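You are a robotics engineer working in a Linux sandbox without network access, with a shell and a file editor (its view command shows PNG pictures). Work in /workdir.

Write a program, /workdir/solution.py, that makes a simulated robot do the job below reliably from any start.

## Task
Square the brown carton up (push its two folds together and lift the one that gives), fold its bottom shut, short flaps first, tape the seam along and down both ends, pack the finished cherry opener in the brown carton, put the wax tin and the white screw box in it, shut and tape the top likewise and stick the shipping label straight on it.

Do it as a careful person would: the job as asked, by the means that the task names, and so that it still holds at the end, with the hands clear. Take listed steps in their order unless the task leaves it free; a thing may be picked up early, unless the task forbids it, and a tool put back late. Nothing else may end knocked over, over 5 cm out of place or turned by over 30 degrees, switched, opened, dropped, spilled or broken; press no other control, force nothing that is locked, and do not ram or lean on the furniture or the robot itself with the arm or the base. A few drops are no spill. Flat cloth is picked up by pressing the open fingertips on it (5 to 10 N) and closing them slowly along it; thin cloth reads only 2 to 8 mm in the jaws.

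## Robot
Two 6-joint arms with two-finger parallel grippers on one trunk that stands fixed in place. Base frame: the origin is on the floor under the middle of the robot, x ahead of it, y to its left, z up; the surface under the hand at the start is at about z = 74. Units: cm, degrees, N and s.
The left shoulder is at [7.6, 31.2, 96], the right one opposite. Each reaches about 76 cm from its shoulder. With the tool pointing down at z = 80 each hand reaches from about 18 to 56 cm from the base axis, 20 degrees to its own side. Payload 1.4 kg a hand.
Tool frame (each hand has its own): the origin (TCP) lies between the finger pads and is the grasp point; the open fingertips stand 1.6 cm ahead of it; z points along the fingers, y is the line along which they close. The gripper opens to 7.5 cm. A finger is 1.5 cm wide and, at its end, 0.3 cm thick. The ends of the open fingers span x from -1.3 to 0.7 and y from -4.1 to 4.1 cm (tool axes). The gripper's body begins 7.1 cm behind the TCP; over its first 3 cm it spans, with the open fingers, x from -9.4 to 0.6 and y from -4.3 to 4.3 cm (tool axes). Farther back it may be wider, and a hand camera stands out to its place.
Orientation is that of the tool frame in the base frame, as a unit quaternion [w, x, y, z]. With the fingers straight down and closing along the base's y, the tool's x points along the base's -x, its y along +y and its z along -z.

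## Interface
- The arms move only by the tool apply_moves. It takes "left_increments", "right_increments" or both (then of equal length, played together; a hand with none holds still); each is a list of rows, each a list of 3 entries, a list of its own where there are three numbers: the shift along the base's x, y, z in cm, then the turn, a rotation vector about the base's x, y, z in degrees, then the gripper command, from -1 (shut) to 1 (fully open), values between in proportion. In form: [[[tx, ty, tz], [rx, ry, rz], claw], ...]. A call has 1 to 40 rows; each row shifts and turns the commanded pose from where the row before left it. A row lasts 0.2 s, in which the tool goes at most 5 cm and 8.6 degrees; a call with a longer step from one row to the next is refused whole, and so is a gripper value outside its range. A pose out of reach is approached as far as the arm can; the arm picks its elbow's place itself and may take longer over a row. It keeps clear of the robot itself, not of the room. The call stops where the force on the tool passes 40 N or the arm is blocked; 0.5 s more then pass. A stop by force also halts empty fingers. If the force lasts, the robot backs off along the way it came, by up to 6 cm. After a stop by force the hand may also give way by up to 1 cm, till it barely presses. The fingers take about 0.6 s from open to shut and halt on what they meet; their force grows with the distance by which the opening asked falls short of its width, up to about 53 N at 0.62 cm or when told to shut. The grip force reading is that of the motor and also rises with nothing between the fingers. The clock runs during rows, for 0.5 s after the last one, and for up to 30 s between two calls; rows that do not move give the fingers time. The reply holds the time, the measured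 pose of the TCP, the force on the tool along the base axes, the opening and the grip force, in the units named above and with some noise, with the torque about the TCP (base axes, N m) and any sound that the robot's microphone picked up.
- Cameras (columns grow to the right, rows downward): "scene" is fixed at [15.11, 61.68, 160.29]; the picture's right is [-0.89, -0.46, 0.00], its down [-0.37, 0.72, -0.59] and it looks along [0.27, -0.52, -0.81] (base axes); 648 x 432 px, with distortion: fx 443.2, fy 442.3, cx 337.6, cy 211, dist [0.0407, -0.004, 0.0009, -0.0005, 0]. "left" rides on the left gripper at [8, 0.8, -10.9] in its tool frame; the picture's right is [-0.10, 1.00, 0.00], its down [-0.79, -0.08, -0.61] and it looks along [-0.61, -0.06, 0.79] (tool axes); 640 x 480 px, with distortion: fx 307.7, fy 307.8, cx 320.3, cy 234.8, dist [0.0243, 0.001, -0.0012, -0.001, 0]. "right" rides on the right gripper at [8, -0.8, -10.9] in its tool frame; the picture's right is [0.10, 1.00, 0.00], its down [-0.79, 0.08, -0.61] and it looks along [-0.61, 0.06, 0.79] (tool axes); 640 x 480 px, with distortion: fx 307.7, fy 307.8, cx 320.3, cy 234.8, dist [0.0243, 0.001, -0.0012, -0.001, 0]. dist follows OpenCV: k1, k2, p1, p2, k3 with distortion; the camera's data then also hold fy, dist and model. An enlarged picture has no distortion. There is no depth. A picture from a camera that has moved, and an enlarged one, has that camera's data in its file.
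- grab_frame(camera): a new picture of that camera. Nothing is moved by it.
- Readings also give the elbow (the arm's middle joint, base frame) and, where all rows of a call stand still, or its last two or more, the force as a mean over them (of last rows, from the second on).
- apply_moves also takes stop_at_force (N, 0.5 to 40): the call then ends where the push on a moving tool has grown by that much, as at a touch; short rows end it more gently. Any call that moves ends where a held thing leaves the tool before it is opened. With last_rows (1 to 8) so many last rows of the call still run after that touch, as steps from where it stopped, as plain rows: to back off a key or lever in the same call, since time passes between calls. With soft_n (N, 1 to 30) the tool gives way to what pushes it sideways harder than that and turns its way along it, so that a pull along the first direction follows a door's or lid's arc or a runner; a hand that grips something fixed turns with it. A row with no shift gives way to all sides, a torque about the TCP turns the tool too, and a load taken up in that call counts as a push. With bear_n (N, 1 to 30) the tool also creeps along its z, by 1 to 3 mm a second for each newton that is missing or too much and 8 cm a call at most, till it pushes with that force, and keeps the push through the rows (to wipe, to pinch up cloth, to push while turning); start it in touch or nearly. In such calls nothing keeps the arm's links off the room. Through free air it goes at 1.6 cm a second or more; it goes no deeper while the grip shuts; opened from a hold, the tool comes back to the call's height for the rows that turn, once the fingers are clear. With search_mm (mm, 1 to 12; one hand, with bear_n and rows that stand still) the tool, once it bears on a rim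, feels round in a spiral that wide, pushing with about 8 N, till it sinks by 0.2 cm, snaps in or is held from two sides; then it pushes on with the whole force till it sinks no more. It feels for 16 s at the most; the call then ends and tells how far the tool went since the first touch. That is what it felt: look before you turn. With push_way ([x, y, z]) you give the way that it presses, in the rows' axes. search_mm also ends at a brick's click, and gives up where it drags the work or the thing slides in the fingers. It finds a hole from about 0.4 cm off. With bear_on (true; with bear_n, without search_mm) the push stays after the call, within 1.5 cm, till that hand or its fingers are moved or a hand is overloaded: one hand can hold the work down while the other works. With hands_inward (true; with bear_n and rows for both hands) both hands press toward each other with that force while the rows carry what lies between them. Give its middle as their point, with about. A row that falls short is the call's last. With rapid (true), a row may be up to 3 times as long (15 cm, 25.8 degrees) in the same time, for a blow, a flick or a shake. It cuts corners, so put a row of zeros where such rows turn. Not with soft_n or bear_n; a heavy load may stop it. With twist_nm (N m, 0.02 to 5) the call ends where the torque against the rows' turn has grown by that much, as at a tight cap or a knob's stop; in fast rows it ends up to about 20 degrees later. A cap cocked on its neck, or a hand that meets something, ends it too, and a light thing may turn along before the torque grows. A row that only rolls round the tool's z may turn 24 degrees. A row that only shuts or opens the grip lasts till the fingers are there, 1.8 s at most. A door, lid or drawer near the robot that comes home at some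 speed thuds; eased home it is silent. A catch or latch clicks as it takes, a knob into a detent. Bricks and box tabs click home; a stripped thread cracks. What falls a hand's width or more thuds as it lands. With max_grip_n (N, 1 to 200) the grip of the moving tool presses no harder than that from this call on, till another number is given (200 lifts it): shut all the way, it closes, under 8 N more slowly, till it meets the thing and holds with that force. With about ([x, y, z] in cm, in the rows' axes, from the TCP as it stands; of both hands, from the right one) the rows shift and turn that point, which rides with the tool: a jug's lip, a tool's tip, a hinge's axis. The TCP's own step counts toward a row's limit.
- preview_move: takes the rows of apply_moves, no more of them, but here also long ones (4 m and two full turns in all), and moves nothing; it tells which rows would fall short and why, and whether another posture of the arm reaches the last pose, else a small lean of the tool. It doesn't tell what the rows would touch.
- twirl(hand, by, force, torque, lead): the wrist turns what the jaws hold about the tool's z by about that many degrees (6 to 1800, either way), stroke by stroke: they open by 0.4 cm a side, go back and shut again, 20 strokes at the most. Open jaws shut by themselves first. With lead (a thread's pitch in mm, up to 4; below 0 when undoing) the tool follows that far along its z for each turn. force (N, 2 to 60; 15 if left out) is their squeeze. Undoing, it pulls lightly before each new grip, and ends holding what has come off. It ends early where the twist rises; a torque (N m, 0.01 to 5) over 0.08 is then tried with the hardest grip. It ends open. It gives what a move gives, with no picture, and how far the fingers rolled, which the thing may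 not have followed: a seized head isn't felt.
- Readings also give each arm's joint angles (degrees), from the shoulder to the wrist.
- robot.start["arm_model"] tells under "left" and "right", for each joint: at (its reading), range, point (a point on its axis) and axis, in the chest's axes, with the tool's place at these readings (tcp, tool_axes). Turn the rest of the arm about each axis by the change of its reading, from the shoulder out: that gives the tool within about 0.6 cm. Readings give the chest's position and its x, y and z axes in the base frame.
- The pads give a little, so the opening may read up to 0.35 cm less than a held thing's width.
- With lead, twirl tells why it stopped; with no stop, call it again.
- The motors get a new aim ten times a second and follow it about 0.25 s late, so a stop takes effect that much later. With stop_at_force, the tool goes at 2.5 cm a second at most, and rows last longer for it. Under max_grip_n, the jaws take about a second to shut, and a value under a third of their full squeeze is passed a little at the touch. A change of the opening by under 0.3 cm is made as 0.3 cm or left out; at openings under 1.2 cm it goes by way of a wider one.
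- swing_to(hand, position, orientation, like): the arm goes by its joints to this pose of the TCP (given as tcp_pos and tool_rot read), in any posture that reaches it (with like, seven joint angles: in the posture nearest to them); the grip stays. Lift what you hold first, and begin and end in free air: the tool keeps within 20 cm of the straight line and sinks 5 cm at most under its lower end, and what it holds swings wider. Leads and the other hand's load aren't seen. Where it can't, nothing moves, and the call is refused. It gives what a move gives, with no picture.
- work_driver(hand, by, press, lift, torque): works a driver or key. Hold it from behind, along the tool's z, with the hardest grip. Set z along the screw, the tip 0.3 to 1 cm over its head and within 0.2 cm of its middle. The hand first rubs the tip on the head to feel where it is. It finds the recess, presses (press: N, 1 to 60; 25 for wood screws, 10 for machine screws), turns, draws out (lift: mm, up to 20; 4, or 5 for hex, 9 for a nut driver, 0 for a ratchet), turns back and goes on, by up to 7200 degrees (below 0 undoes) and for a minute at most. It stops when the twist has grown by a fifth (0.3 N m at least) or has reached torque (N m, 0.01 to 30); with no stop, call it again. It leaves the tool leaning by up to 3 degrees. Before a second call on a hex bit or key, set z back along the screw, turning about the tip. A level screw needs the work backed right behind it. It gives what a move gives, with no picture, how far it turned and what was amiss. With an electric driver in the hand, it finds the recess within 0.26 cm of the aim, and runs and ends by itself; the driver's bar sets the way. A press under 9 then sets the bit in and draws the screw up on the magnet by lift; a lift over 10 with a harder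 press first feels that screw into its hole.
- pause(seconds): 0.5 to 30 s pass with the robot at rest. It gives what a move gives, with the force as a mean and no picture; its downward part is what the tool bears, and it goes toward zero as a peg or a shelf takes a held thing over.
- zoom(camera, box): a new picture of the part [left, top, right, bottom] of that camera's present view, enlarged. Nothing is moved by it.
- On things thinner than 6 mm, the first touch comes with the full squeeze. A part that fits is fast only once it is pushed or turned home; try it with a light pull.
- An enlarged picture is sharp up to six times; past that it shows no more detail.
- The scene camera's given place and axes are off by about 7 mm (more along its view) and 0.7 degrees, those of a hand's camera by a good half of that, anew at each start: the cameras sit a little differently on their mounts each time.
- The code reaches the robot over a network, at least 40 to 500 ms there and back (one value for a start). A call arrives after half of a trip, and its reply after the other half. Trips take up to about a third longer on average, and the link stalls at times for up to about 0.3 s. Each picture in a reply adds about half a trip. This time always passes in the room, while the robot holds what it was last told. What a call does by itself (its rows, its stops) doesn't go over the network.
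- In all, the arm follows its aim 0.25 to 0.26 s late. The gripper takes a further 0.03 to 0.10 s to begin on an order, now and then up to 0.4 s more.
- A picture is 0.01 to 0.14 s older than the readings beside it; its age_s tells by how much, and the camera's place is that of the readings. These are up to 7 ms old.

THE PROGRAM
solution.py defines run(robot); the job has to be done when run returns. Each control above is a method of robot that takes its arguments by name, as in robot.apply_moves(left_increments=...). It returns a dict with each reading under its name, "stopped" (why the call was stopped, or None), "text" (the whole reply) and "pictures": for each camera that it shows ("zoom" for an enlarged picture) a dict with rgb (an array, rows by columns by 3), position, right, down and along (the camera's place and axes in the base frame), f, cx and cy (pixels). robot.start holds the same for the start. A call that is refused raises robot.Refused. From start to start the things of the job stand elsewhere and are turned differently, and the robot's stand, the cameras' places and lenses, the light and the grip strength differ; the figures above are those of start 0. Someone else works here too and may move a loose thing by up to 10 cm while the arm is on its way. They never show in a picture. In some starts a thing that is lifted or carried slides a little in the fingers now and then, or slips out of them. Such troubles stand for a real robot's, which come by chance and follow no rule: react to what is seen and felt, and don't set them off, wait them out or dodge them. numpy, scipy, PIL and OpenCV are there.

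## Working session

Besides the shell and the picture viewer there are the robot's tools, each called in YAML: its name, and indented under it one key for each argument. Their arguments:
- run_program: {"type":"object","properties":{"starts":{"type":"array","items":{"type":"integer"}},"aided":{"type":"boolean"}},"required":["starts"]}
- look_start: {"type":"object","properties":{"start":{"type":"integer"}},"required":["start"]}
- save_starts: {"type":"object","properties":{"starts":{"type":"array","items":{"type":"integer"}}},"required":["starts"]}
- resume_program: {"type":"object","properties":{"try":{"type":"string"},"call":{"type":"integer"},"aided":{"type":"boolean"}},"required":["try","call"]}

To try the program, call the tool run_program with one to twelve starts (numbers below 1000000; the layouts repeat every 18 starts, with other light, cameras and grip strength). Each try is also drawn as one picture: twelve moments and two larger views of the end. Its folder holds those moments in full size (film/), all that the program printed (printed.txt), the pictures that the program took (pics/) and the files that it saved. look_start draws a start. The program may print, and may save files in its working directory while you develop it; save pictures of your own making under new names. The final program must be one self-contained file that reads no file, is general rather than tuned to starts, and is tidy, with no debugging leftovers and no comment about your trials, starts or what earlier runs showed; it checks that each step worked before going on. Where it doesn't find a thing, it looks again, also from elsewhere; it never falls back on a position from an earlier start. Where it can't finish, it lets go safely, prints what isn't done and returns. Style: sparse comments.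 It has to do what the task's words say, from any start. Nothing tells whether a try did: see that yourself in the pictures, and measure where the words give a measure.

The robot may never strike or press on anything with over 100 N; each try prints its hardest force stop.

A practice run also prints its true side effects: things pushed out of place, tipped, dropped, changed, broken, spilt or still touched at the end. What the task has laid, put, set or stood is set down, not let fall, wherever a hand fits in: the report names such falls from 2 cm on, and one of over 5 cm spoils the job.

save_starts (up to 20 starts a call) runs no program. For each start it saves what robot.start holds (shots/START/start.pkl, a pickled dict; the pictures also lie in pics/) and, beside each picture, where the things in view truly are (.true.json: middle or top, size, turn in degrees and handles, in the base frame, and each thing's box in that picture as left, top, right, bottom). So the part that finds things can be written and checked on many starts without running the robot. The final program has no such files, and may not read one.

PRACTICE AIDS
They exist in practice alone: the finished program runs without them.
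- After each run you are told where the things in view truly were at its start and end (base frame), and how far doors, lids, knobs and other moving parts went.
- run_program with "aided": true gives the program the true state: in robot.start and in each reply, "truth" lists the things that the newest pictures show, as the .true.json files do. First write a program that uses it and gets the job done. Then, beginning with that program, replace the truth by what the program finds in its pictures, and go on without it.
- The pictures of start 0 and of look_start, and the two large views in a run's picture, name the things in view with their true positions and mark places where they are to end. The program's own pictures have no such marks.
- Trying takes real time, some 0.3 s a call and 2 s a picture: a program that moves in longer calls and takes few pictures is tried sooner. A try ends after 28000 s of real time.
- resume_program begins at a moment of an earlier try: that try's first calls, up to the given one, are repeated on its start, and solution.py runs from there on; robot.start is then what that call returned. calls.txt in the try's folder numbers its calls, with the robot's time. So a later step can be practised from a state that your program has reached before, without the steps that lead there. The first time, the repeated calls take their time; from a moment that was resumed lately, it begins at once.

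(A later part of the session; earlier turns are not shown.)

```bash
cd /workdir && dev/dg 106
```

```text
--- 106_start198
4 #170 see k1 [37.3 -2.9 -12.3] 92 52 95 53 98 d [-0.3 0.5 -10.9] m0.96/1
12 #595 load l [0.2 -0.2 -0.8] [-0.2 -2.2 1.4] m0.48
13 #740 label True m0.85
14 == end #740 t1698 cpu63
droops #643r #646r #652r
--- 106_start199
13 #739 label True m1.02
14 == end #739 t1745 cpu74
--- 106_start201
2 #71 see k0 [33.8 -11.8 -0.6] 87 0 0 0 0 d [0.1 0. -0.3] m0.75/18
5 #231 strip left RRR.RRRR....R.....
13 #675 !! the label is not between the fingers grasp<take_label<stick_label
13 #693 !! the label was not seen in the hand see_load<lay_label<stick_label
13 #702 label False m0.22
13 #706 locate label False
13 #708 locate label False
13 #717 !! the label was not seen in the hand see_load<lay_label<stick_label
13 #726 label False m0.17
13 #730 locate label False
13 #732 locate label False
13 #734 locate label False
13 #745 !! the label was not seen in the hand see_load<lay_label<stick_label
13 #754 label False m0.15
13 #758 locate label False
13 #760 locate label False
13 #762 locate label False
13 #775 !! the label was not seen in the hand see_load<lay_label<stick_label
13 #784 label False m0.22
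13 #788 locate label False
13 #790 locate label False
13 #799 !! the label was not seen in the hand see_load<lay_label<stick_label
13 #808 label False m0.14
13 #812 locate label False
13 #814 locate label False
13 #816 locate label False
13 #826 !! the label was not seen in the hand see_load<lay_label<stick_label
13 #835 label False m0.18
13 #839 locate label False
13 #841 locate label False
13 #843 locate label False
13 #855 !! the label was not seen in the hand see_load<lay_label<stick_label
droops #637l
--- 106_start204
4 #169 see k1 [37.4 -0.2 -10.7] 91 53 98 53 96 d [-0.7 0.4 -9.5] m0.92/1
8 #412 stopped in row 6 (left hand): the held thing left the tool; the comman send<move<pick<<lambda>
8 #412 !! move<pick<take_up<pack
12 #635 !! the right hand meets something settle<lay_strip<tape_seam
12 #649 !! the gun was not seen in the hand see_load<lay_strip<tape_seam
12 #661 !! the gun was not seen in the hand see_load<lay_strip<tape_seam
12 #673 !! the gun was not seen in the hand see_load<lay_strip<tape_seam
12 #681 see k-1 [41.9 4.2 -0.8] 89 90 90 95 90 d [-0.3 0.1 0.1] m0.75/9
12 #685 !! the gun was not seen in the hand see_load<lay_strip<tape_seam
12 #697 !! the gun was not seen in the hand see_load<lay_strip<tape_seam
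12 #709 !! the gun was not seen in the hand see_load<lay_strip<tape_seam
12 #721 !! the gun was not seen in the hand see_load<lay_strip<tape_seam
droops #257r #260r #263r #266r #269r #272r #620r
--- 106_start206
12 #589 strip left RRRR.RRRR...R
13 #676 stopped in row 1 (right hand): the force on the tool passed its limit send<move<grip<grasp
13 #676 !! move<grip<grasp<take_label<stick_label
13 #718 label True m0.84
14 == end #718 t1593 cpu66
--- 106_start207
13 #697 label True m1.02
14 == end #697 t1546 cpu60
--- 106_start212
12 #556 load l [-0.4 -0.1 -0.8] [0.9 -2.2 -0.5] m0.51
13 #695 label True m1.00
14 == end #695 t1625 cpu60
droops #560l #564l #568l #572l
--- 106_start214
4 #159 see k1 [38.1 -0.3 -14.8] 92 52 97 52 99 d [-0.4 0. -11.8] m0.92/1
5 #204 load l [-0. -0.4 -0.6] [0. 3.6 -1.2] m0.54
13 #690 !! the right hand meets something settle<grasp<take_label<stick_label
13 #707 stopped in row 1 (right hand): the force on the tool passed its limit send<move<grip<grasp
13 #707 !! move<grip<grasp<take_label<stick_label
13 #713 stopped in row 7 (right hand): the held thing left the tool; the comma send<travel<look<see_carton
13 #713 !! travel<look<see_carton<stick_label
13 #722 locate label False
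13 #724 locate label False
13 #736 !! the label was not seen in the hand see_load<lay_label<stick_label
13 #745 label False m0.11
13 #749 locate label False
13 #751 locate label False
13 #753 locate label False
13 #755 !! the right hand has no room to work choose<take_label<stick_label
13 #764 locate label False
13 #766 locate label False
13 #768 locate label False
13 #779 !! the label was not seen in the hand see_load<lay_label<stick_label
13 #788 label False m0.26
13 #792 locate label False
13 #794 locate label False
13 #796 locate label False
13 #798 locate label False
13 #800 locate label False
13 #802 locate label False
13 #804 locate label False
13 #804 !! the label was not found find<take_label<stick_label
13 #813 label False m0.24
13 #817 locate label False
13 #819 locate label False
13 #821 locate label False
13 #823 locate label False
13 #825 locate label False
13 #827 locate label False
13 #829 locate label False
13 #829 !! the label was not found find<take_label<stick_label
```

```bash
cd /workdir && cat src/85_label.py && wc -l src/*.py
```

```text
# ---------------------------------------------------------------- labelling

PINCHED, DROOP = -4.1, 12
LABEL_SPOT = at(WIDE / 4 + 0.1, 0, BOARD / 2 - LABEL_RISE) @ rz(90)


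def label_grips(aside, askew, roll, pitch=0, droop=DROOP):
    return at(PINCHED, aside, LABEL_RISE) @ ry(-droop) @ rz(askew) @ ry(90 + pitch) @ rz(roll) @ BY_TIP


class Labelling(Packing):
    """The right hand pinches the label where it stands out of its feeder and lays it on; the left presses it down."""

    def label_ways(self, grips):
        """For each grip and slope, the way that sets the free edge on the carton and lowers the pinched end; and the slopes' costs."""
        slopes = np.arange(24, 70, 6)[:, None]
        now = slopes + (10 - slopes) * vec(0, 0, 0, 0.5, 1)
        bent = at(5.7, 0, LABEL_RISE + vec(5, 1.5, 0, 0, 0)) @ ry(now) @ at(PINCHED - 5.7) @ ry(slopes - now) @ at(-PINCHED, 0, -LABEL_RISE)
        return self.mouth @ LABEL_SPOT @ bent @ grips[..., None, None, :, :], slopes[:, 0] / 60

    def take_label(self, arm):
        place = self.find("label", arm)
        self.room["feeder"] = placed(place, [FEEDER])
        pinch = grid((-2, 0, 2), np.arange(-80, 41, 10), (-90, 90))
        laying, cost = self.label_ways(label_grips(*pinch))
        merit = (merit_of(self.rate(arm, laying[:, :, ::4], 1, skip=("arms",), width=0, touch=("carton",)).min(2)) - cost).max(1)
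        pitch = np.arange(5, 46, 5)[:, None]
        ways = place @ at([-4, 0]) @ label_grips(*pinch, pitch, 0).reshape(-1, 1, 4, 4)
        cost = np.abs(pinch[0]) / 10 + np.abs(pinch[1]) / 100 + (pitch / 45) ** 2 - merit
        k = self.choose(arm, ways, cost.ravel(), width=3, skip=("label", "arms"), touch=("feeder",), room=1.5)
        self.travel(arm, ways[k], 3)
        self.settle(arm)
        self.move(arm.way(ways[k, 1]), step=0.7)
        self.grasp(arm, "label")
        self.hold(arm, "label", label_grips(*pinch)[k % len(merit)])
        self.move(arm.way(at(*along(place, vec([-1.5, -3], 0, [4, 11])).T) @ arm.goal), step=0.7)

    def presser_poses(self, ys, ups):
        return self.mouth @ at(LABEL_SPOT[0, 3], ys, ups) @ lean(self.left, 90, 30)

    def press_label(self, y):
        self.move(self.left.way(self.presser_poses(y, [2.5, 0.5, 0.3]), np.outer([0, 1, 8], -EZ)), step=0.8)

    def lay_label(self, arm):
        ways, cost = self.label_ways(inv(arm.load.pose))
        k = self.choose(arm, ways, cost, skip=("arms",), touch=("carton",), room=1)
        self.travel(arm, ways[k])
        self.settle(arm)
        self.see_load(arm, [self.look(self.left, corners(placed(arm.pose @ arm.load.pose, [LABEL])), (22, 30), vec(0, 0.5, 1), 20)])
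        way = self.label_ways(inv(arm.load.pose))[0][k]
        self.travel(self.left, self.presser_poses(8, 4), 4)
        self.move(arm.way(way[:2], point=apply(arm.load.pose, vec(5.7, 0, LABEL_RISE))), step=1)
        self.settle(*self.arms, within=0.2)
        arm.load = None
        self.move(arm.way(way[2:]), step=0.5)
        self.press_label(4.2)
        self.grip(arm, 1.5)
        back = -unit(arm.goal[:3, 2] * (1, 1, 0) + EY)
        self.move(arm.way(at(*vec(5 * back, 8 * back + 4 * EZ)) @ arm.goal), step=0.7)
        self.shift(self.left, 3 * EZ)

    def see_label(self):
        """Whether the label lies straight on the carton's top."""
        spot = self.mouth @ LABEL_SPOT
        view = self.look(self.right, corners(placed(spot, [LABEL])), (22, 32), skip=("carton",))
        x, match = fit([view], lambda x: {white: placed(spot @ at(*x[:2]) @ rz(x[2]), [LABEL])}, (0, 0, 0), (2, 2, 10), (40, 24, 12, 6, 4))
        return match > 0.5 and abs(x[2]) < 10

    def stick_label(self):
        self.see_carton()
        if "label" in self.room or not (self.right.load or self.see_label()):
            self.take_label(self.right)
        if self.right.load:
            self.lay_label(self.right)
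        self.travel(self.left, self.presser_poses(4.2, 3.3), 4)
        for y in np.linspace(4.2, -4.6, 5):
            self.press_label(y)
            self.shift(self.left, 2.5 * EZ)
        self.rest(self.left)
        if not self.see_label():
            raise Trouble("the label is not straight on the carton")
   147 src/10_geo.py
   388 src/20_arms.py
   183 src/30_vision.py
   110 src/40_things.py
   195 src/50_eyes.py
   375 src/60_carton.py
   154 src/70_hands.py
   247 src/75_tape.py
   139 src/80_pack.py
    83 src/85_label.py
    80 src/90_job.py
  2101 total
```

```bash
cd /workdir && cat src/90_job.py && cat src/70_hands.py
```

```text
# ---------------------------------------------------------------- the job

ATTEMPTS = 8


class Job(Labelling):
    @property
    def troubles(self):
        return Trouble, self.robot.Refused, ValueError, IndexError, cv2.error  # the last three: a picture showed nothing to fit

    def steps(self):
        return [("look round", self.look_round), ("square the carton up", self.square_up),
                ("turn its bottom up", lambda: self.turn_carton(1)),
                ("fold the bottom's short flaps", self.fold_short_flaps),
                ("fold the bottom's long flaps", self.fold_long_flaps),
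                ("tape the bottom", self.tape_seam), ("turn the carton upright", self.turn_upright),
                ("pack the opener", lambda: self.pack("opener")), ("put the tin in", lambda: self.pack("tin")),
                ("put the screw box in", lambda: self.pack("box")),
                ("fold the top's short flaps", self.fold_short_flaps),
                ("fold the top's long flaps", self.fold_long_flaps),
                ("tape the top", self.tape_seam), ("stick the label on", self.stick_label),
                ("put the tape gun back", self.tidy_gun)]

    def work(self):
        steps = self.steps()
        for k, (_, step) in enumerate(steps):
            try:
                self.attempt(step)
            except self.troubles as trouble:
                print(f"Stopped: {trouble}. Not done: " + "; ".join(name for name, _ in steps[k:]) + ".")
                break
        self.clear_hands()

    def clear_hands(self):
        """Set down whatever is still held and draw both arms away."""
        for arm in self.arms:
            if arm.load:
                name = arm.load.name
                spots = at(*grid(*[np.arange(-12, 13, 3)] * 2))
                with suppress(*self.troubles):
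                    if name == "gun":
                        self.bring_gun(ON_TABLE)
                    else:
                        self.put(arm, spots @ self.place[name], norm(pos(spots), axis=1) / 20)
        for arm in self.arms * 2:
            with suppress(*self.troubles):
                self.rest(arm)

    def attempt(self, step):
        for failures in range(ATTEMPTS):
            self.daring = 0.2 + 0.05 * failures
            try:
                return step()
            except self.troubles as trouble:
                self.back_off(trouble)
                if failures == ATTEMPTS - 1:
                    raise

    def back_off(self, trouble):
        """Stop pushing, free the empty hands, and draw each back where it is most in the clear."""
        for arm in self.arms:
            arm.relax()
            if self.has_lost(arm) or arm.load and isinstance(trouble, Slipped) and arm.opening < 0.5:
                self.lose(arm)
            if not arm.load:
                arm.width = min(arm.opening + 2, OPEN)
        with suppress(*self.troubles):
            self.move(*[arm.way(arm.goal) for arm in self.arms], step=0.5)
        for arm in self.arms:
            ways = at(*(unit(self.random.randn(200, 1, 3) + EZ) * np.c_[[1, 2.5, 4]]).transpose(2, 0, 1)) @ arm.pose
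            with suppress(*self.troubles):
                if self.rate(arm, arm.pose[None])[0] < 0.5:
                    self.move(arm.way(ways[self.rate(arm, ways, 4).sum(1).argmax()]), step=1)
                self.anchor(arm, arm.command(arm.q, 0 * EZ))


def run(robot):
    Job(robot).work()


# ---------------------------------------------------------------- carrying

ROLL_BALLS = vec(*sincos(np.arange(0, 360, 60)), 0, 0) * 3.2 + (-10.6, 5.95, GUN_RISE, 2.9)
GUN_BALLS = np.vstack([(0, 0, 1.4, 1.4), (0, 0, 4.4, 1.4), (-3, 2.5, GUN_RISE, 2.9), vec([-18, -21, -24, -28], HANDLE_Y, GUN_RISE, 1.7), ROLL_BALLS])
OPENER_BALLS = np.vstack([vec(*(OPENER_SIDE * (1, s) - 0.95 * unit(OPENER_SIDE ** 3 * (1, 8 * s))).T, 0.95, 0.95) for s in (1, 0, -1)])

# For each thing: the widths where it is held, the grip, its weight, the centre of that, and balls that cover it.
Heft = namedtuple("Heft", "widths grip weight centre balls")
HEFTS = {
    "gun": Heft([2.2, 3.7], 200, 4.0, vec(-12, 4.5, 2.6), GUN_BALLS),
    "opener": Heft([3.7], 200, 3.5, vec(-3, 0, 1.2), OPENER_BALLS),
    "tin": Heft([5.0], 20, 0.4, EZ, vec(*sincos(np.arange(0, 360, 60)), 0, 0) * 1.5 + (0, 0, 1.1, 1.1)),
    "label": Heft([0], 200, 0, LABEL_RISE * EZ, vec(*grid((-2, 1.5, 4.7), (-2.8, 2.8)), LABEL_RISE, 1)),
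    "box": Heft([4.0, 6.4], 15, 0.3, EZ, vec(*grid((-1.8, 0, 1.8), (-1, 1)), 1, 1)),
}
APPROACH, REACH_IN = at(z=[-6, 0]), at(z=[-7, 0])


class Hands(Carton):
    """Picks things up, hands them over and sets them down."""

    def grasp(self, arm, name):
        heft = HEFTS[name]
        self.settle(arm)
        self.grip(arm, 0, heft.grip)
        if not heft.widths[0] - 0.6 < arm.opening < heft.widths[-1] + 0.6:
            raise Trouble(f"the {name} is not between the fingers")

    def hold(self, arm, name, grip):
        arm.load = Load(name, inv(grip), *HEFTS[name][2:])
        self.room.pop(name, None)

    def lose(self, arm):
        """Note the spot under the hand as the first to search."""
        name, arm.load = arm.load.name, None
        if name != "label":
            self.place[name] = at(*(pos(arm.pose) - self.middle(name))[:2]) @ self.place[name]

    def take(self, reply, may_droop=False):
        super().take(reply, may_droop)
        for arm in self.arms:
            if self.has_lost(arm):
                raise Slipped(f"the {arm.load.name} slipped")

    @staticmethod
    def has_lost(arm):
        return arm.load and arm.opening < HEFTS[arm.load.name].widths[0] - 0.8

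    def rate_grips(self, arm, name, poses, width=OPEN):
        ways = poses[..., None, :, :] @ APPROACH
        return merit_of(self.rate(arm, ways, 1.5, skip=("arms", name), width=width, touch=("top",)).min(-1))

    def pick(self, arm, name, grips, cost, width):
        """Take a thing by the best of some grips, which are poses in its frame."""
        steady = False
        for tries in range(5):
            ways = (self.place[name] @ grips)[:, None] @ APPROACH
            near = (norm(pos(ways[:, 0] - arm.goal), axis=1) < 2) & (norm(rotvec(ways[:, 0] @ inv(arm.goal)), axis=1) < 12)
            k = self.choose(arm, ways, cost - 0.3 * near, width=width, skip=("arms",), touch=("top", name), room=1.5)
            if tries and near[k]:
                break
            self.travel(arm, ways[k], width)
            last = self.middle(name)
            if not self.locate(name, [self.snap(arm)], last, 18) and not steady:
                self.find(name, arm)
                steady = norm(self.middle(name) - last) < 1.5
        else:
            raise Trouble(f"the {name} does not keep its place")
        self.move(arm.way(ways[k, 1] @ at(z=[-6, -3.5])))
        self.settle(arm)
        self.move(arm.way(ways[k, 1]), step=1)
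        self.grasp(arm, name)
        self.hold(arm, name, grips[k])
        x, y = grid((0, -2.5, 2.5), (0, -2.5, 2.5))
        lifts = at(x[:, None], y[:, None], [1.2, 4]) @ arm.goal
        self.move(arm.way(lifts[self.best(arm, lifts, np.hypot(x, y) / 3, skip=("arms",), touch=("top",), room=1.5)[1]]), step=0.7)

    def let_go(self, arm, width):
        name, pose = arm.load.name, arm.pose @ arm.load.pose
        arm.load = None
        self.move(arm.way(arm.goal), step=0.5)
        arm.relax()
        self.grip(arm, width)
        self.note(name, on_table((*pos(pose)[:2], yaw(pose))))

    def put(self, arm, places, cost=0):
        """Set the load down on the table, at the best of some places."""
        ways = at(z=[4, 1, -0.2]) @ places[:, None] @ inv(arm.load.pose)
        way = ways[self.choose(arm, ways, cost, skip=("arms",), touch=("top",), room=1.5)]
        self.travel(arm, way)
        self.settle(arm)
        self.move(arm.way(way), step=0.7)
        self.let_go(arm, min(arm.opening + 2.5, OPEN))
        self.move(arm.way(arm.goal @ APPROACH[0]))
        arm.idle = True

    def see_load(self, arm, views):
        """Measure how the load lies in the hand."""
        load, hand = arm.load, arm.pose
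        for view in views:
            self.orient(view, show_load=True)
        looks = KINDS[load.name].looks
        if load.name == "gun":
            from_above = all((inv(hand @ load.pose) @ view.pose)[2, 3] > 12 for view in views)
            looks = {blue: [HANDLE] + [HUB] * from_above, orange: [ROLL, LEADER, ROLLER]}

        def pose(x):
            return at(*x[:3]) @ turn(x[3:]) @ load.pose

        def model(x):
            return {colour: placed(hand @ pose(x), parts) for colour, parts in looks.items()}

        best = 0.33
        for slide, swing in zip(*grid((0, -3, 3), (0, -15, 15, -35, 35))):
            if best < 0.45:
                x, match = fit(views, model, vec(slide, 0, 0, 0, swing, 0), (1, 0.5, 0.7, 1.5, 6, 2), (40, 24, 14, 8, 5, 4))
                match -= 0.1 * bool(slide or swing)
                if match > best:
                    best, arm.load = match, load._replace(pose=pose(x))
        if arm.load is load:
            raise Slipped(f"the {load.name} was not seen in the hand")

    def meeting(self, giver, grip, places):
        """The best of some places for the other hand to take the load by a grip: its merit, the grip and the place."""
        taker = self.other(giver)
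        self.hold(taker, giver.load.name, grip)
        ways = [(arm, places[:, None] @ inv(arm.load.pose) @ REACH_IN) for arm in self.arms]
        rating = np.min([self.rate(arm, way, 4, skip=("arms",)) for arm, way in ways], (0, 2))
        good = np.argsort(rating)[-200:]
        postures = [(arm, arm.solve(way[good, 1])[0]) for arm, way in ways]
        (left, radii), (right, _) = (arm.balls(q, 6) for arm, q in postures)
        apart = [ball_gap(a[:, :FOREARM_END], radii[:FOREARM_END], b, radii) / 3 for a, b in ((left, right), (right, left))]
        merit = np.min([rating[good], *apart], 0) - sum(norm(q - arm.q, axis=1) for arm, q in postures) / 2000
        taker.load = None
        return merit.max(), grip, places[good[merit.argmax()]]

    def hand_over(self, giver, places, grips):
        taker, name = self.other(giver), giver.load.name
        _, grip, place = max((self.meeting(giver, grip, places) for grip in grips), key=lambda option: option[0])
        self.travel(giver, place @ inv(giver.load.pose))
        self.travel(taker, place @ grip @ REACH_IN[0], 6)
        self.see_load(giver, [self.snap(taker)])
        self.move(taker.way(giver.pose @ giver.load.pose @ grip @ REACH_IN), step=1.5)
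        self.grasp(taker, name)
        if min(abs(taker.opening - width) for width in HEFTS[name].widths) > 0.45:
            raise Trouble("the fingers shut on those of the other hand")
        self.hold(taker, name, grip)
        giver.load = None
        self.move(giver.way(giver.goal), taker.way(taker.goal), step=0.7, batch=3)
        self.grip(giver, 6)
        self.move(giver.way(giver.goal @ REACH_IN[0]), step=1.5)
        giver.idle = True
```

```bash
cd /workdir && cat src/20_arms.py
```

```text
# ---------------------------------------------------------------- arms

JOINT_LOW = vec(-148, -88, 18, -88, -88, -118)
JOINT_HIGH = vec(148, 118, 175, 88, 88, 118)
JOINT_AXES = (2, 1, 1, 1, 2, 0)
JOINT_GIVE = np.degrees(1 / vec(80, 80, 80, 10, 10, 10))  # degrees per N m
UNREAD_GIVE = vec(0.1, 0.1, 0.1, 0.1, 0.1, 0.1)  # flex behind the motors, as a share of their own
MOST_SAG = 4.6
MOST_DROOP = 4.5  # a hand that ends a call much farther from its command, and reads little force, counts as blocked
OPEN = 7.5
DOWN = ry(180)
TIP = vec(-0.3, 0, 1.6)
BY_TIP = at(*-TIP)

# Balls (x, y, z, radius) that cover the links, by the link's number.
LINK_BALLS = {
    1: np.array([(0, 0, 0, 5), (0, 0, 7, 4.5), (0, 0, 13, 4.5), (0, 0, 20, 4.5), (0, 0, 26.4, 5)]),
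    2: np.array([(4, 0, 5, 4.5), (10, 0, 6, 4), (15, 0, 6, 4), (20, 0, 6, 4)]),
    3: np.array([(0, 0, 0, 4.8), (4, 0, 3, 4.3), (7.4, 0, 6, 4.5)]),
}
BODY_BALLS = np.array([(-4.4, 0, -16.6, 4.5), (-4.4, 0, -12, 3.6), (-2, 2.3, -8.3, 2.8), (-2, -2.3, -8.3, 2.8), (-6.8, 2.3, -8.3, 2.8),
                       (-6.8, -2.3, -8.3, 2.8), (8.3, 0, -12, 2.2), (5, 0, -12.7, 1.5), (2.2, 0, -12.7, 1.5)])
FINGER_BALLS = np.array([(0.3, 0.1, 1.2, 0.4), (-0.9, 0.1, 1.2, 0.4), (0, 0.2, -0.6, 0.7), (-1.6, 0.2, -0.8, 0.7),
                         (-0.5, 0.7, -2.6, 1.2), (-2.8, 0.7, -3, 1.2), (-1, 1.2, -5, 1.7), (-4.8, 1.2, -5.4, 1.7),
                         (-8, 1.4, -6.8, 1.7)])
UPPER_ARM, FOREARM_END, CAMERA_BALL, BARE_ARM = 5, 12, 18, 39

Load = namedtuple("Load", "name pose weight centre balls")


def hand_balls(width):
    return np.vstack([BODY_BALLS] + [(FINGER_BALLS + (0, width / 2, 0, 0)) * (1, s, 1, 1) for s in (1, -1)])


def links(side, q):
    """The frames of the six links and of the tool."""
    q = np.moveaxis(q, -1, 0)
    frames = [at(6, 30 * side, 96) @ rz(q[0])]
    for step in (at(2) @ ry(q[1]), at(z=26.4) @ ry(q[2] - 90), at(24.5, 0, 6) @ ry(q[3]),
                 at(7.4) @ rz(q[4]), rx(q[5]), ry(90) @ at(4.4, 0, 16.63)):
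        frames.append(frames[-1] @ step)
    return frames


def joints(side, T):
    """Joint angles for a tool pose, and how much farther the arm could stretch."""
    wrist = apply(T, vec(-4.4, 0, -16.63)) - vec(6, 30 * side, 96)
    swing = np.arctan2(wrist[..., 1], wrist[..., 0])
    M = rz(-np.degrees(swing)) @ T @ ry(-90)
    pitch = np.arctan2(-M[..., 2, 0], M[..., 0, 0])
    out = norm(wrist[..., :2], axis=-1) - 2 - 7.4 * np.cos(pitch)
    up = wrist[..., 2] + 7.4 * np.sin(pitch)
    a, b, d = 26.4, np.hypot(24.5, 6), np.hypot(out, up)
    shoulder = np.arctan2(out, up) - np.arccos(np.clip((a * a + d * d - b * b) / (2 * a * d), -1, 1))
    elbow = np.pi - np.arccos(np.clip((a * a + b * b - d * d) / (2 * a * b), -1, 1)) + np.arctan2(6, 24.5)
    return np.degrees(vec(swing, shoulder, elbow, pitch - shoulder - elbow + np.pi / 2,
                          np.arcsin(np.clip(M[..., 1, 0], -1, 1)), np.arctan2(-M[..., 1, 2], M[..., 1, 1]))), a + b - d


class Arm:
    """One arm. Poses and angles are the true ones: the readings corrected by the calibration."""

    def __init__(self, name, reply):
        self.name, self.side = name, 1 if name == "left" else -1
        self.offset, self.base = np.zeros(6), HERE
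        self.trim, self.width, self.load, self.idle = np.zeros(6), OPEN, None, False
        self.sent = None
        self.read(reply)
        self.relax()

    def read(self, reply):
        w, *xyz = reply[self.name + "_tool_rot"]
        self.read_pose = at(*reply[self.name + "_tcp_pos"])
        self.read_pose[:3, :3] = Rotation.from_quat([*xyz, w]).as_matrix()
        self.opening = reply[self.name + "_opening"]
        motors = joints(self.side, self.read_pose)[0]
        if self.sent is None:
            self.sent = links(self.side, motors + (self.opening > 1.4) * self.carrying(motors) * JOINT_GIVE)[-1]
        self.lag = joints(self.side, self.sent)[0] - motors
        self.raw = motors - UNREAD_GIVE * self.lag

    def relax(self):
        self.goal, self.push, self.point = self.pose, np.zeros(3), TIP

    @property
    def q(self):
        return self.raw + self.offset

    @property
    def pose(self):
        return self.tool(self.q)

    def tool(self, q):
        return self.base @ links(self.side, q)[-1]

    def solve(self, T, push=0 * EZ, point=TIP):
        """Joint angles for a pose and their margin to the limits, below 0 if it is out of reach."""
        q, spare = joints(self.side, inv(self.base) @ T)
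        motors = np.array([q - self.offset, self.motors(q, push, point)])
        return q, np.minimum(np.minimum(motors - JOINT_LOW, JOINT_HIGH - motors).min((0, -1)), 6 * spare)

    def levers(self, q, point):
        """Joint torques per newton at a point of the tool."""
        frames = links(self.side, q)
        p = apply(frames[-1], point)
        return np.stack([np.cross(F[..., :3, k], p - pos(F)) / 100 for F, k in zip(frames, JOINT_AXES)], -2)

    def carrying(self, q):
        if not self.load:
            return 0
        return self.levers(q, apply(self.load.pose, self.load.centre))[..., 2] * self.load.weight

    def motors(self, q, push, point):
        """The angles to ask for, so that the soft joints stand at q while the hand pushes."""
        torque = (self.levers(q, point) * push[..., None, :]).sum(-1) if push.any() else 0
        return q - self.offset + (torque + self.carrying(q)) * JOINT_GIVE * (1 + UNREAD_GIVE)

    def sag(self, q):
        return norm(pos(self.tool(q + self.carrying(q) * JOINT_GIVE) - self.tool(q)), axis=-1) if self.load else 0

    def command(self, q, push):
        return links(self.side, np.clip(self.motors(q, push, self.point) + self.trim, JOINT_LOW + 0.5, JOINT_HIGH - 0.5))[-1]

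    def eased(self, q):
        """The command to end a call on, with a light push let off as far as MOST_SAG needs."""
        commands = self.command(q + np.zeros((11, 1)), np.outer(np.linspace(1, 0, 11), self.push))
        far = norm(pos(commands - links(self.side, q - self.offset)[-1]), axis=1) > MOST_SAG - 0.7
        return commands[far[:-1].sum() * (norm(self.push) < 12)]

    def closing(self, command):
        """A call's last commands: a hand that droops ends with a short lift, which the joints' friction shows as force."""
        q = joints(self.side, command)[0]
        droop = pos(command - self.tool(2 * q + self.offset - self.motors(q + self.offset, self.push, self.point)))
        return at(z=vec(-1, -1, -1, 0.3) * (norm(droop) > MOST_DROOP and droop[2] > 2)) @ command

    def only_droops(self, aim, stop):
        """Whether the robot called this arm blocked just because its load holds the hand so far below its aim."""
        miss = pos(aim - self.read_pose)
        return self.load and f"({self.name} hand): the arm was blocked" in stop and norm(miss[:2]) < 4.5 and miss[2] < 12

    def felt(self):
        """The push that the joints' lag shows."""
        weight = 1 / vec(0.5, 0.8, 0.8, 0.08, 0.08, 0.08)
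        torque = self.lag / JOINT_GIVE - self.carrying(self.q)
        return np.linalg.lstsq(self.levers(self.q, self.point) * weight[:, None], torque * weight, rcond=None)[0]

    def balls(self, q, width=None):
        frames = links(self.side, q)
        parts = [*LINK_BALLS.items(), (6, hand_balls(self.width if width is None else width))]
        if self.load:
            parts.append((6, np.c_[apply(self.load.pose, self.load.balls[:, :3]), self.load.balls[:, 3]]))
        centres = np.concatenate([apply(frames[k], b[:, :3]) for k, b in parts], -2) + pos(self.base)
        return centres, np.concatenate([b[:, 3] for _, b in parts])

    def aimed_balls(self, poses, push):
        """Where a pushing arm is told to be, which is what the robot keeps clear of itself."""
        return self.balls(self.motors(self.solve(poses)[0], push, TIP) + self.offset, 0)

    def way(self, poses, push=(0, 0, 0), point=None):
        """A straight way through poses, pushing at a point of the tool."""
        poses = np.reshape(poses, (-1, 4, 4))
        push = np.reshape(push, (-1, 3))
        count = max(len(poses), len(push))
        return self, poses * np.ones((count, 1, 1)), push * np.ones((count, 1)), self.point if point is None else point


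def ball_gap(a, radii_a, b, radii_b):
    squares = (a ** 2).sum(-1)[..., None] + (b ** 2).sum(-1)[..., None, :] - 2 * a @ np.swapaxes(b, -1, -2)
    return (np.sqrt(np.abs(squares)) - radii_a[:, None] - radii_b).min((-1, -2))


def merit_of(rating):
    return np.minimum(rating, 4 * rating - 1)


PLATFORM = block((-12, 16), (-40.5, 40.5), (81, 89))
MAST_RADIUS = 4


class Motion:
    """Moves the arms round whatever self.room holds."""

    def __init__(self, robot):
        self.robot = robot
        self.arms = self.left, self.right = Arm("left", robot.start), Arm("right", robot.start)
        self.room = {}
        self.heard = ""
        self.daring = 0.2  # how far a plan may cut into the margins of the arms' models
        self.random = np.random.RandomState(0)

    def other(self, arm):
        return self.right if arm is self.left else self.left

    def take(self, reply, may_droop=False):
        """Read a reply; raise if the call ended early."""
        short = re.findall(r"(left|right) hand out of reach", reply["text"])
        self.heard += " " + str(reply.get("heard", ""))
        aims = {arm: arm.sent for arm in self.arms}
        for arm in self.arms:
            if reply["stopped"] or arm.name in short:
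                arm.sent = None
            arm.read(reply)
        if may_droop and any(arm.only_droops(aim, reply["stopped"] or "") for arm, aim in aims.items()):
            for arm, aim in aims.items():
                self.anchor(arm, aim)
        elif reply["stopped"] or short:
            for arm in self.arms:
                arm.relax()
            why = reply["stopped"] or "a pose was out of reach"
            raise (Slipped if "left the tool" in why else Trouble)(why)

    def pause(self, seconds):
        self.take(self.robot.pause(seconds=seconds))

    def anchor(self, arm, aim):
        """Set the commanded pose anew, since a stop leaves it only roughly known."""
        with suppress(self.robot.Refused):
            reply = self.robot.swing_to(hand=arm.name, position=pos(aim).tolist(),
                                        orientation=np.roll(Rotation.from_matrix(aim[:3, :3]).as_quat(), 1).tolist())
            arm.sent = aim
            self.take(reply)

    def send(self, commands, lead=4.9, batch=35, **options):
        """Play each arm's commanded poses together, in rows no longer than the robot takes."""
        paths = {arm: np.concatenate([[arm.sent], poses]) for arm, poses in commands.items()}
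        parts = np.max([np.maximum(norm(np.diff(pos(P), axis=0), axis=1) / 4.9, norm(rotvec(P[1:] @ inv(P[:-1])), axis=1) / 8.5)
                        for P in paths.values()], 0)
        parts = np.r_[parts[0] * max(4.9 / lead, 1), parts[1:]].astype(int) + 1
        paths = {arm: np.concatenate([P[:1]] + [between(A, B, np.arange(1, n + 1) / n) for A, B, n in zip(P, P[1:], parts)])
                 for arm, P in paths.items()}
        laden = any(arm.load and arm.load.weight > 2 for arm in paths)
        for first in range(0, parts.sum(), batch):
            rows, asked = {}, {}
            for arm, P in paths.items():
                P = P[first:first + batch + 1]
                P = asked[arm] = np.array([*[arm.sent] * bool(first), *P, *arm.closing(P[-1])]) if laden else P
                steps = zip(np.diff(pos(P), axis=0).tolist(), rotvec(P[1:] @ inv(P[:-1])).tolist())
                rows[arm.name + "_increments"] = [[*step, float(2 * arm.width / OPEN - 1)] for step in steps]
            reply = self.robot.apply_moves(**rows, **options)
            played = max(map(int, re.findall(r"hand out of reach.*?row (\d+)", reply["text"])), default=-1)
            for arm, P in asked.items():
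                arm.sent = P[played]
            self.take(reply, laden)

    def move(self, *ways, step=2.0, spin=6.0, **options):
        """Follow straight ways with one hand, or with both in step."""
        count = max(len(w[1]) for w in ways)
        stations = np.arange(count + 1)
        paths = [(arm, np.concatenate([[arm.goal], P])[np.minimum(stations, len(P))],
                  np.vstack([arm.push, F])[np.minimum(stations, len(P))], point) for arm, P, F, point in ways]
        parts = np.max([np.max([norm(np.diff(apply(P, point), axis=0), axis=1) / step, norm(np.diff(F, axis=0), axis=1) / (3 * step),
                                norm(rotvec(P[1:] @ inv(P[:-1])), axis=1) / spin], 0) for _, P, F, point in paths], 0).astype(int) + 1
        shares = [np.arange(1, n + 1) / n for n in parts]
        commands = {}
        for arm, P, F, point in paths:
            q, margin = arm.solve(np.concatenate([between(A, B, s) for A, B, s in zip(P, P[1:], shares)]))
            if margin.min() < -6:
                raise Trouble(f"the {arm.name} hand cannot reach its way")
            arm.point = point
            commands[arm] = arm.command(q, np.vstack([a + np.outer(s, b - a) for a, b, s in zip(F, F[1:], shares)]))
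        for arm, P, F, _ in paths:
            arm.goal, arm.push = P[-1], F[-1]
        if any(arm.push.any() for arm in commands):
            commands = {arm: np.array([*P, P[-1], arm.eased(arm.solve(arm.goal)[0])]) for arm, P in commands.items()}
        self.send(commands, 1.5 * step, **options)

    def shift(self, arm, by, **options):
        self.move(arm.way(at(*by) @ arm.goal), **options)

    def settle(self, *arms, within=0.25):
        """Trim away what friction leaves between the hands and their goals."""
        for _ in range(3):
            misses = {arm: norm(apply(arm.pose - arm.goal, arm.point)) for arm in arms}
            late = [arm for arm in arms if misses[arm] > within]
            if not late:
                return
            for arm in late:
                if misses[arm] > 1 and norm(arm.felt() - arm.push) > 11:
                    raise Trouble(f"the {arm.name} hand meets something")
                arm.trim = arm.trim + 0.7 * np.clip(arm.solve(arm.goal)[0] - arm.q, -1.5, 1.5)
            self.move(*[arm.way(arm.goal, arm.push) for arm in late])

    def grip(self, arm, width, force=None):
        arm.width = width
        self.move(arm.way(arm.goal, arm.push), **({"max_grip_n": force} if force else {}))

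    def clearance(self, arm, q, skip=(), width=None, touch=()):
        """The least gap between the arm at q and all else; its fingertips and load may touch the things named."""
        centres, radii = arm.balls(q, arm.opening if width is None and arm.load else width)
        wrist = centres[..., FOREARM_END, 1::-1] - (30 * arm.side, 6)  # the arm whirls round if this nears the shoulder's axis
        gaps = [(norm(centres[..., :2], axis=-1) - radii - MAST_RADIUS).min(-1), (wrist * vec(*sincos(q[..., 0]))).sum(-1) - 3,
                (distance(centres, PLATFORM) - radii)[..., UPPER_ARM:].min(-1), distance(centres[..., CAMERA_BALL, :], PLATFORM) - 3.8,
                ball_gap(centres[..., FOREARM_END:, :], radii[FOREARM_END:], centres[..., :UPPER_ARM, :], radii[:UPPER_ARM])]
        other = self.other(arm)
        if "arms" not in skip:
            gaps.append(ball_gap(centres, radii, *other.balls(other.q, other.opening)))
        spared = np.where((radii < 1) | (np.arange(len(radii)) >= BARE_ARM), -99, radii)
        gaps += [(distance(centres, solid) - (spared if name in touch else radii)).min(-1)
                 for name, solids in self.room.items() if name not in skip for solid in solids]
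        return np.min(gaps, 0)

    def rate(self, arm, poses, room=2.5, push=0 * EZ, point=TIP, **how):
        """How comfortably the arm stands at each pose: 1 at best, below 0 where it cannot."""
        q, margin = arm.solve(poses, push, point)
        rating = np.asarray(np.minimum(margin / 12, np.minimum(MOST_SAG - arm.sag(q), 1)))
        near = rating > -0.3 - self.daring
        rating[near] = np.minimum(rating[near], self.clearance(arm, q[near], **how) / room)
        return rating

    def best(self, arm, ways, cost=0, **how):
        """The best of several ways, each a stack of poses: its rating and its number."""
        rating = self.rate(arm, ways, **how).reshape(len(ways), -1).min(1)
        k = np.argmax(merit_of(rating) - cost - (rating < -self.daring))
        return rating[k], k

    def choose(self, arm, ways, cost=0, **how):
        rating, k = self.best(arm, ways, cost, **how)
        if rating < -self.daring:
            raise Trouble(f"the {arm.name} hand has no room to work")
        return k

    def route(self, arm, goal, room=2.7):
        """Joint angles to pass on the way to a goal, found by growing a tree from each end."""
        width = arm.opening if arm.load else max(arm.width, arm.opening)
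        ends = np.array([arm.solve(arm.goal)[0], goal])
        tight = self.clearance(arm, ends, width=width) - 0.3
        pace = vec(1, 1, 1, 0.7, 0.6, 0.5)

        def free(a, b):
            """For stacks of joint-space lines, the share of each that is free."""
            count = int(norm((b - a) * pace, axis=-1).max() / 3.5) + 2
            q = a[:, None] + (b - a)[:, None] * np.linspace(0, 1, count + 1)[1:, None]
            need = np.minimum((tight + 0.06 * norm((q[..., None, :] - ends) * pace, axis=-1)).min(-1), room)
            return np.cumprod(self.clearance(arm, q, width=width) >= need, 1).mean(1)

        if free(ends[:1], ends[1:])[0] == 1:
            return ends
        trees = [[[ends[0]]], [[ends[1]]]]
        for attempt in range(30):
            grown, facing = trees[attempt % 2], trees[1 - attempt % 2]
            aims = ends[0] + np.outer(self.random.rand(30), ends[1] - ends[0])
            aims[:8] = grown[0][0]
            aims[:16] = arm.solve(at(*(7 * self.random.randn(16, 3) + 8 * EZ).T) @ arm.tool(aims[:16]))[0]
            aims[16:] += self.random.randn(14, 6) * (14 + attempt) / pace
            aims, room = np.clip(aims, JOINT_LOW + vec(8, 8, 25, 8, 8, 8), JOINT_HIGH - 8), 0.95 * room

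            def nearest(tree, targets):
                tips = np.array([path[-1] for path in tree])
                k = norm((tips - targets[:, None]) * pace, axis=2).argmin(1)
                return [tree[i] for i in k], tips[k]

            stems, tips = nearest(grown, aims)
            shares = free(tips, aims)
            tips = tips + (aims - tips) * shares[:, None]
            new = [stem + [tip] for stem, tip in zip(stems, tips)]
            grown += [path for path, share in zip(new, shares) if share > 0]
            rests, meets = nearest(facing, tips)
            paths = [np.array(a + b[::-1]) for a, b, share in zip(new, rests, free(tips, meets)) if share == 1]
            if paths:
                path = min(paths, key=lambda p: norm(np.diff(p, axis=0) * pace, axis=1).sum())
                return path[::-1] if attempt % 2 else path
        raise Trouble(f"the {arm.name} arm finds no free way")

    def travel(self, arm, way, width=None):
        """Go through free air to a pose, or to the start of a way; the other arm makes room for all of it if it is idle."""
        way = np.reshape(way, (-1, 4, 4))
        goals, margins = arm.solve(way)
        if margins[0] < -3:
            raise Trouble(f"the {arm.name} hand cannot reach its goal")
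        other = self.other(arm)
        if ball_gap(*arm.balls(goals, width), *other.balls(other.q)).min() < 3 and other.idle:
            self.rest(other)
        arm.width, arm.idle = arm.width if width is None else width, False
        path = self.route(arm, goals[0])
        q = np.vstack([np.linspace(a, b, 60) for a, b in zip(path, path[1:])])
        P = arm.tool(q)
        rows = np.maximum(norm(np.diff(pos(P), axis=0), axis=1) / 4.5, norm(rotvec(P[1:] @ inv(P[:-1])), axis=1) / 7.8)
        rows = np.r_[0, np.cumsum(np.maximum(rows, np.abs(np.diff(q, axis=0)).max(1) / 9))]
        marks = np.r_[np.linspace(0, max(rows[-1] - 0.4, 0), int(rows[-1]) + 2)[1:], rows[-1]]
        q = vec(*[np.interp(marks, rows, angles) for angles in q.T])
        arm.goal, arm.push, arm.point, arm.trim = way[0], np.zeros(3), TIP, np.zeros(6)
        self.send({arm: arm.command(q, np.zeros(3))})

    def rest(self, arm):
        """Draw the arm up and aside."""
        self.travel(arm, arm.tool(vec(5 + 5 * arm.side, -25, 95, 55, 0, 0)))
```

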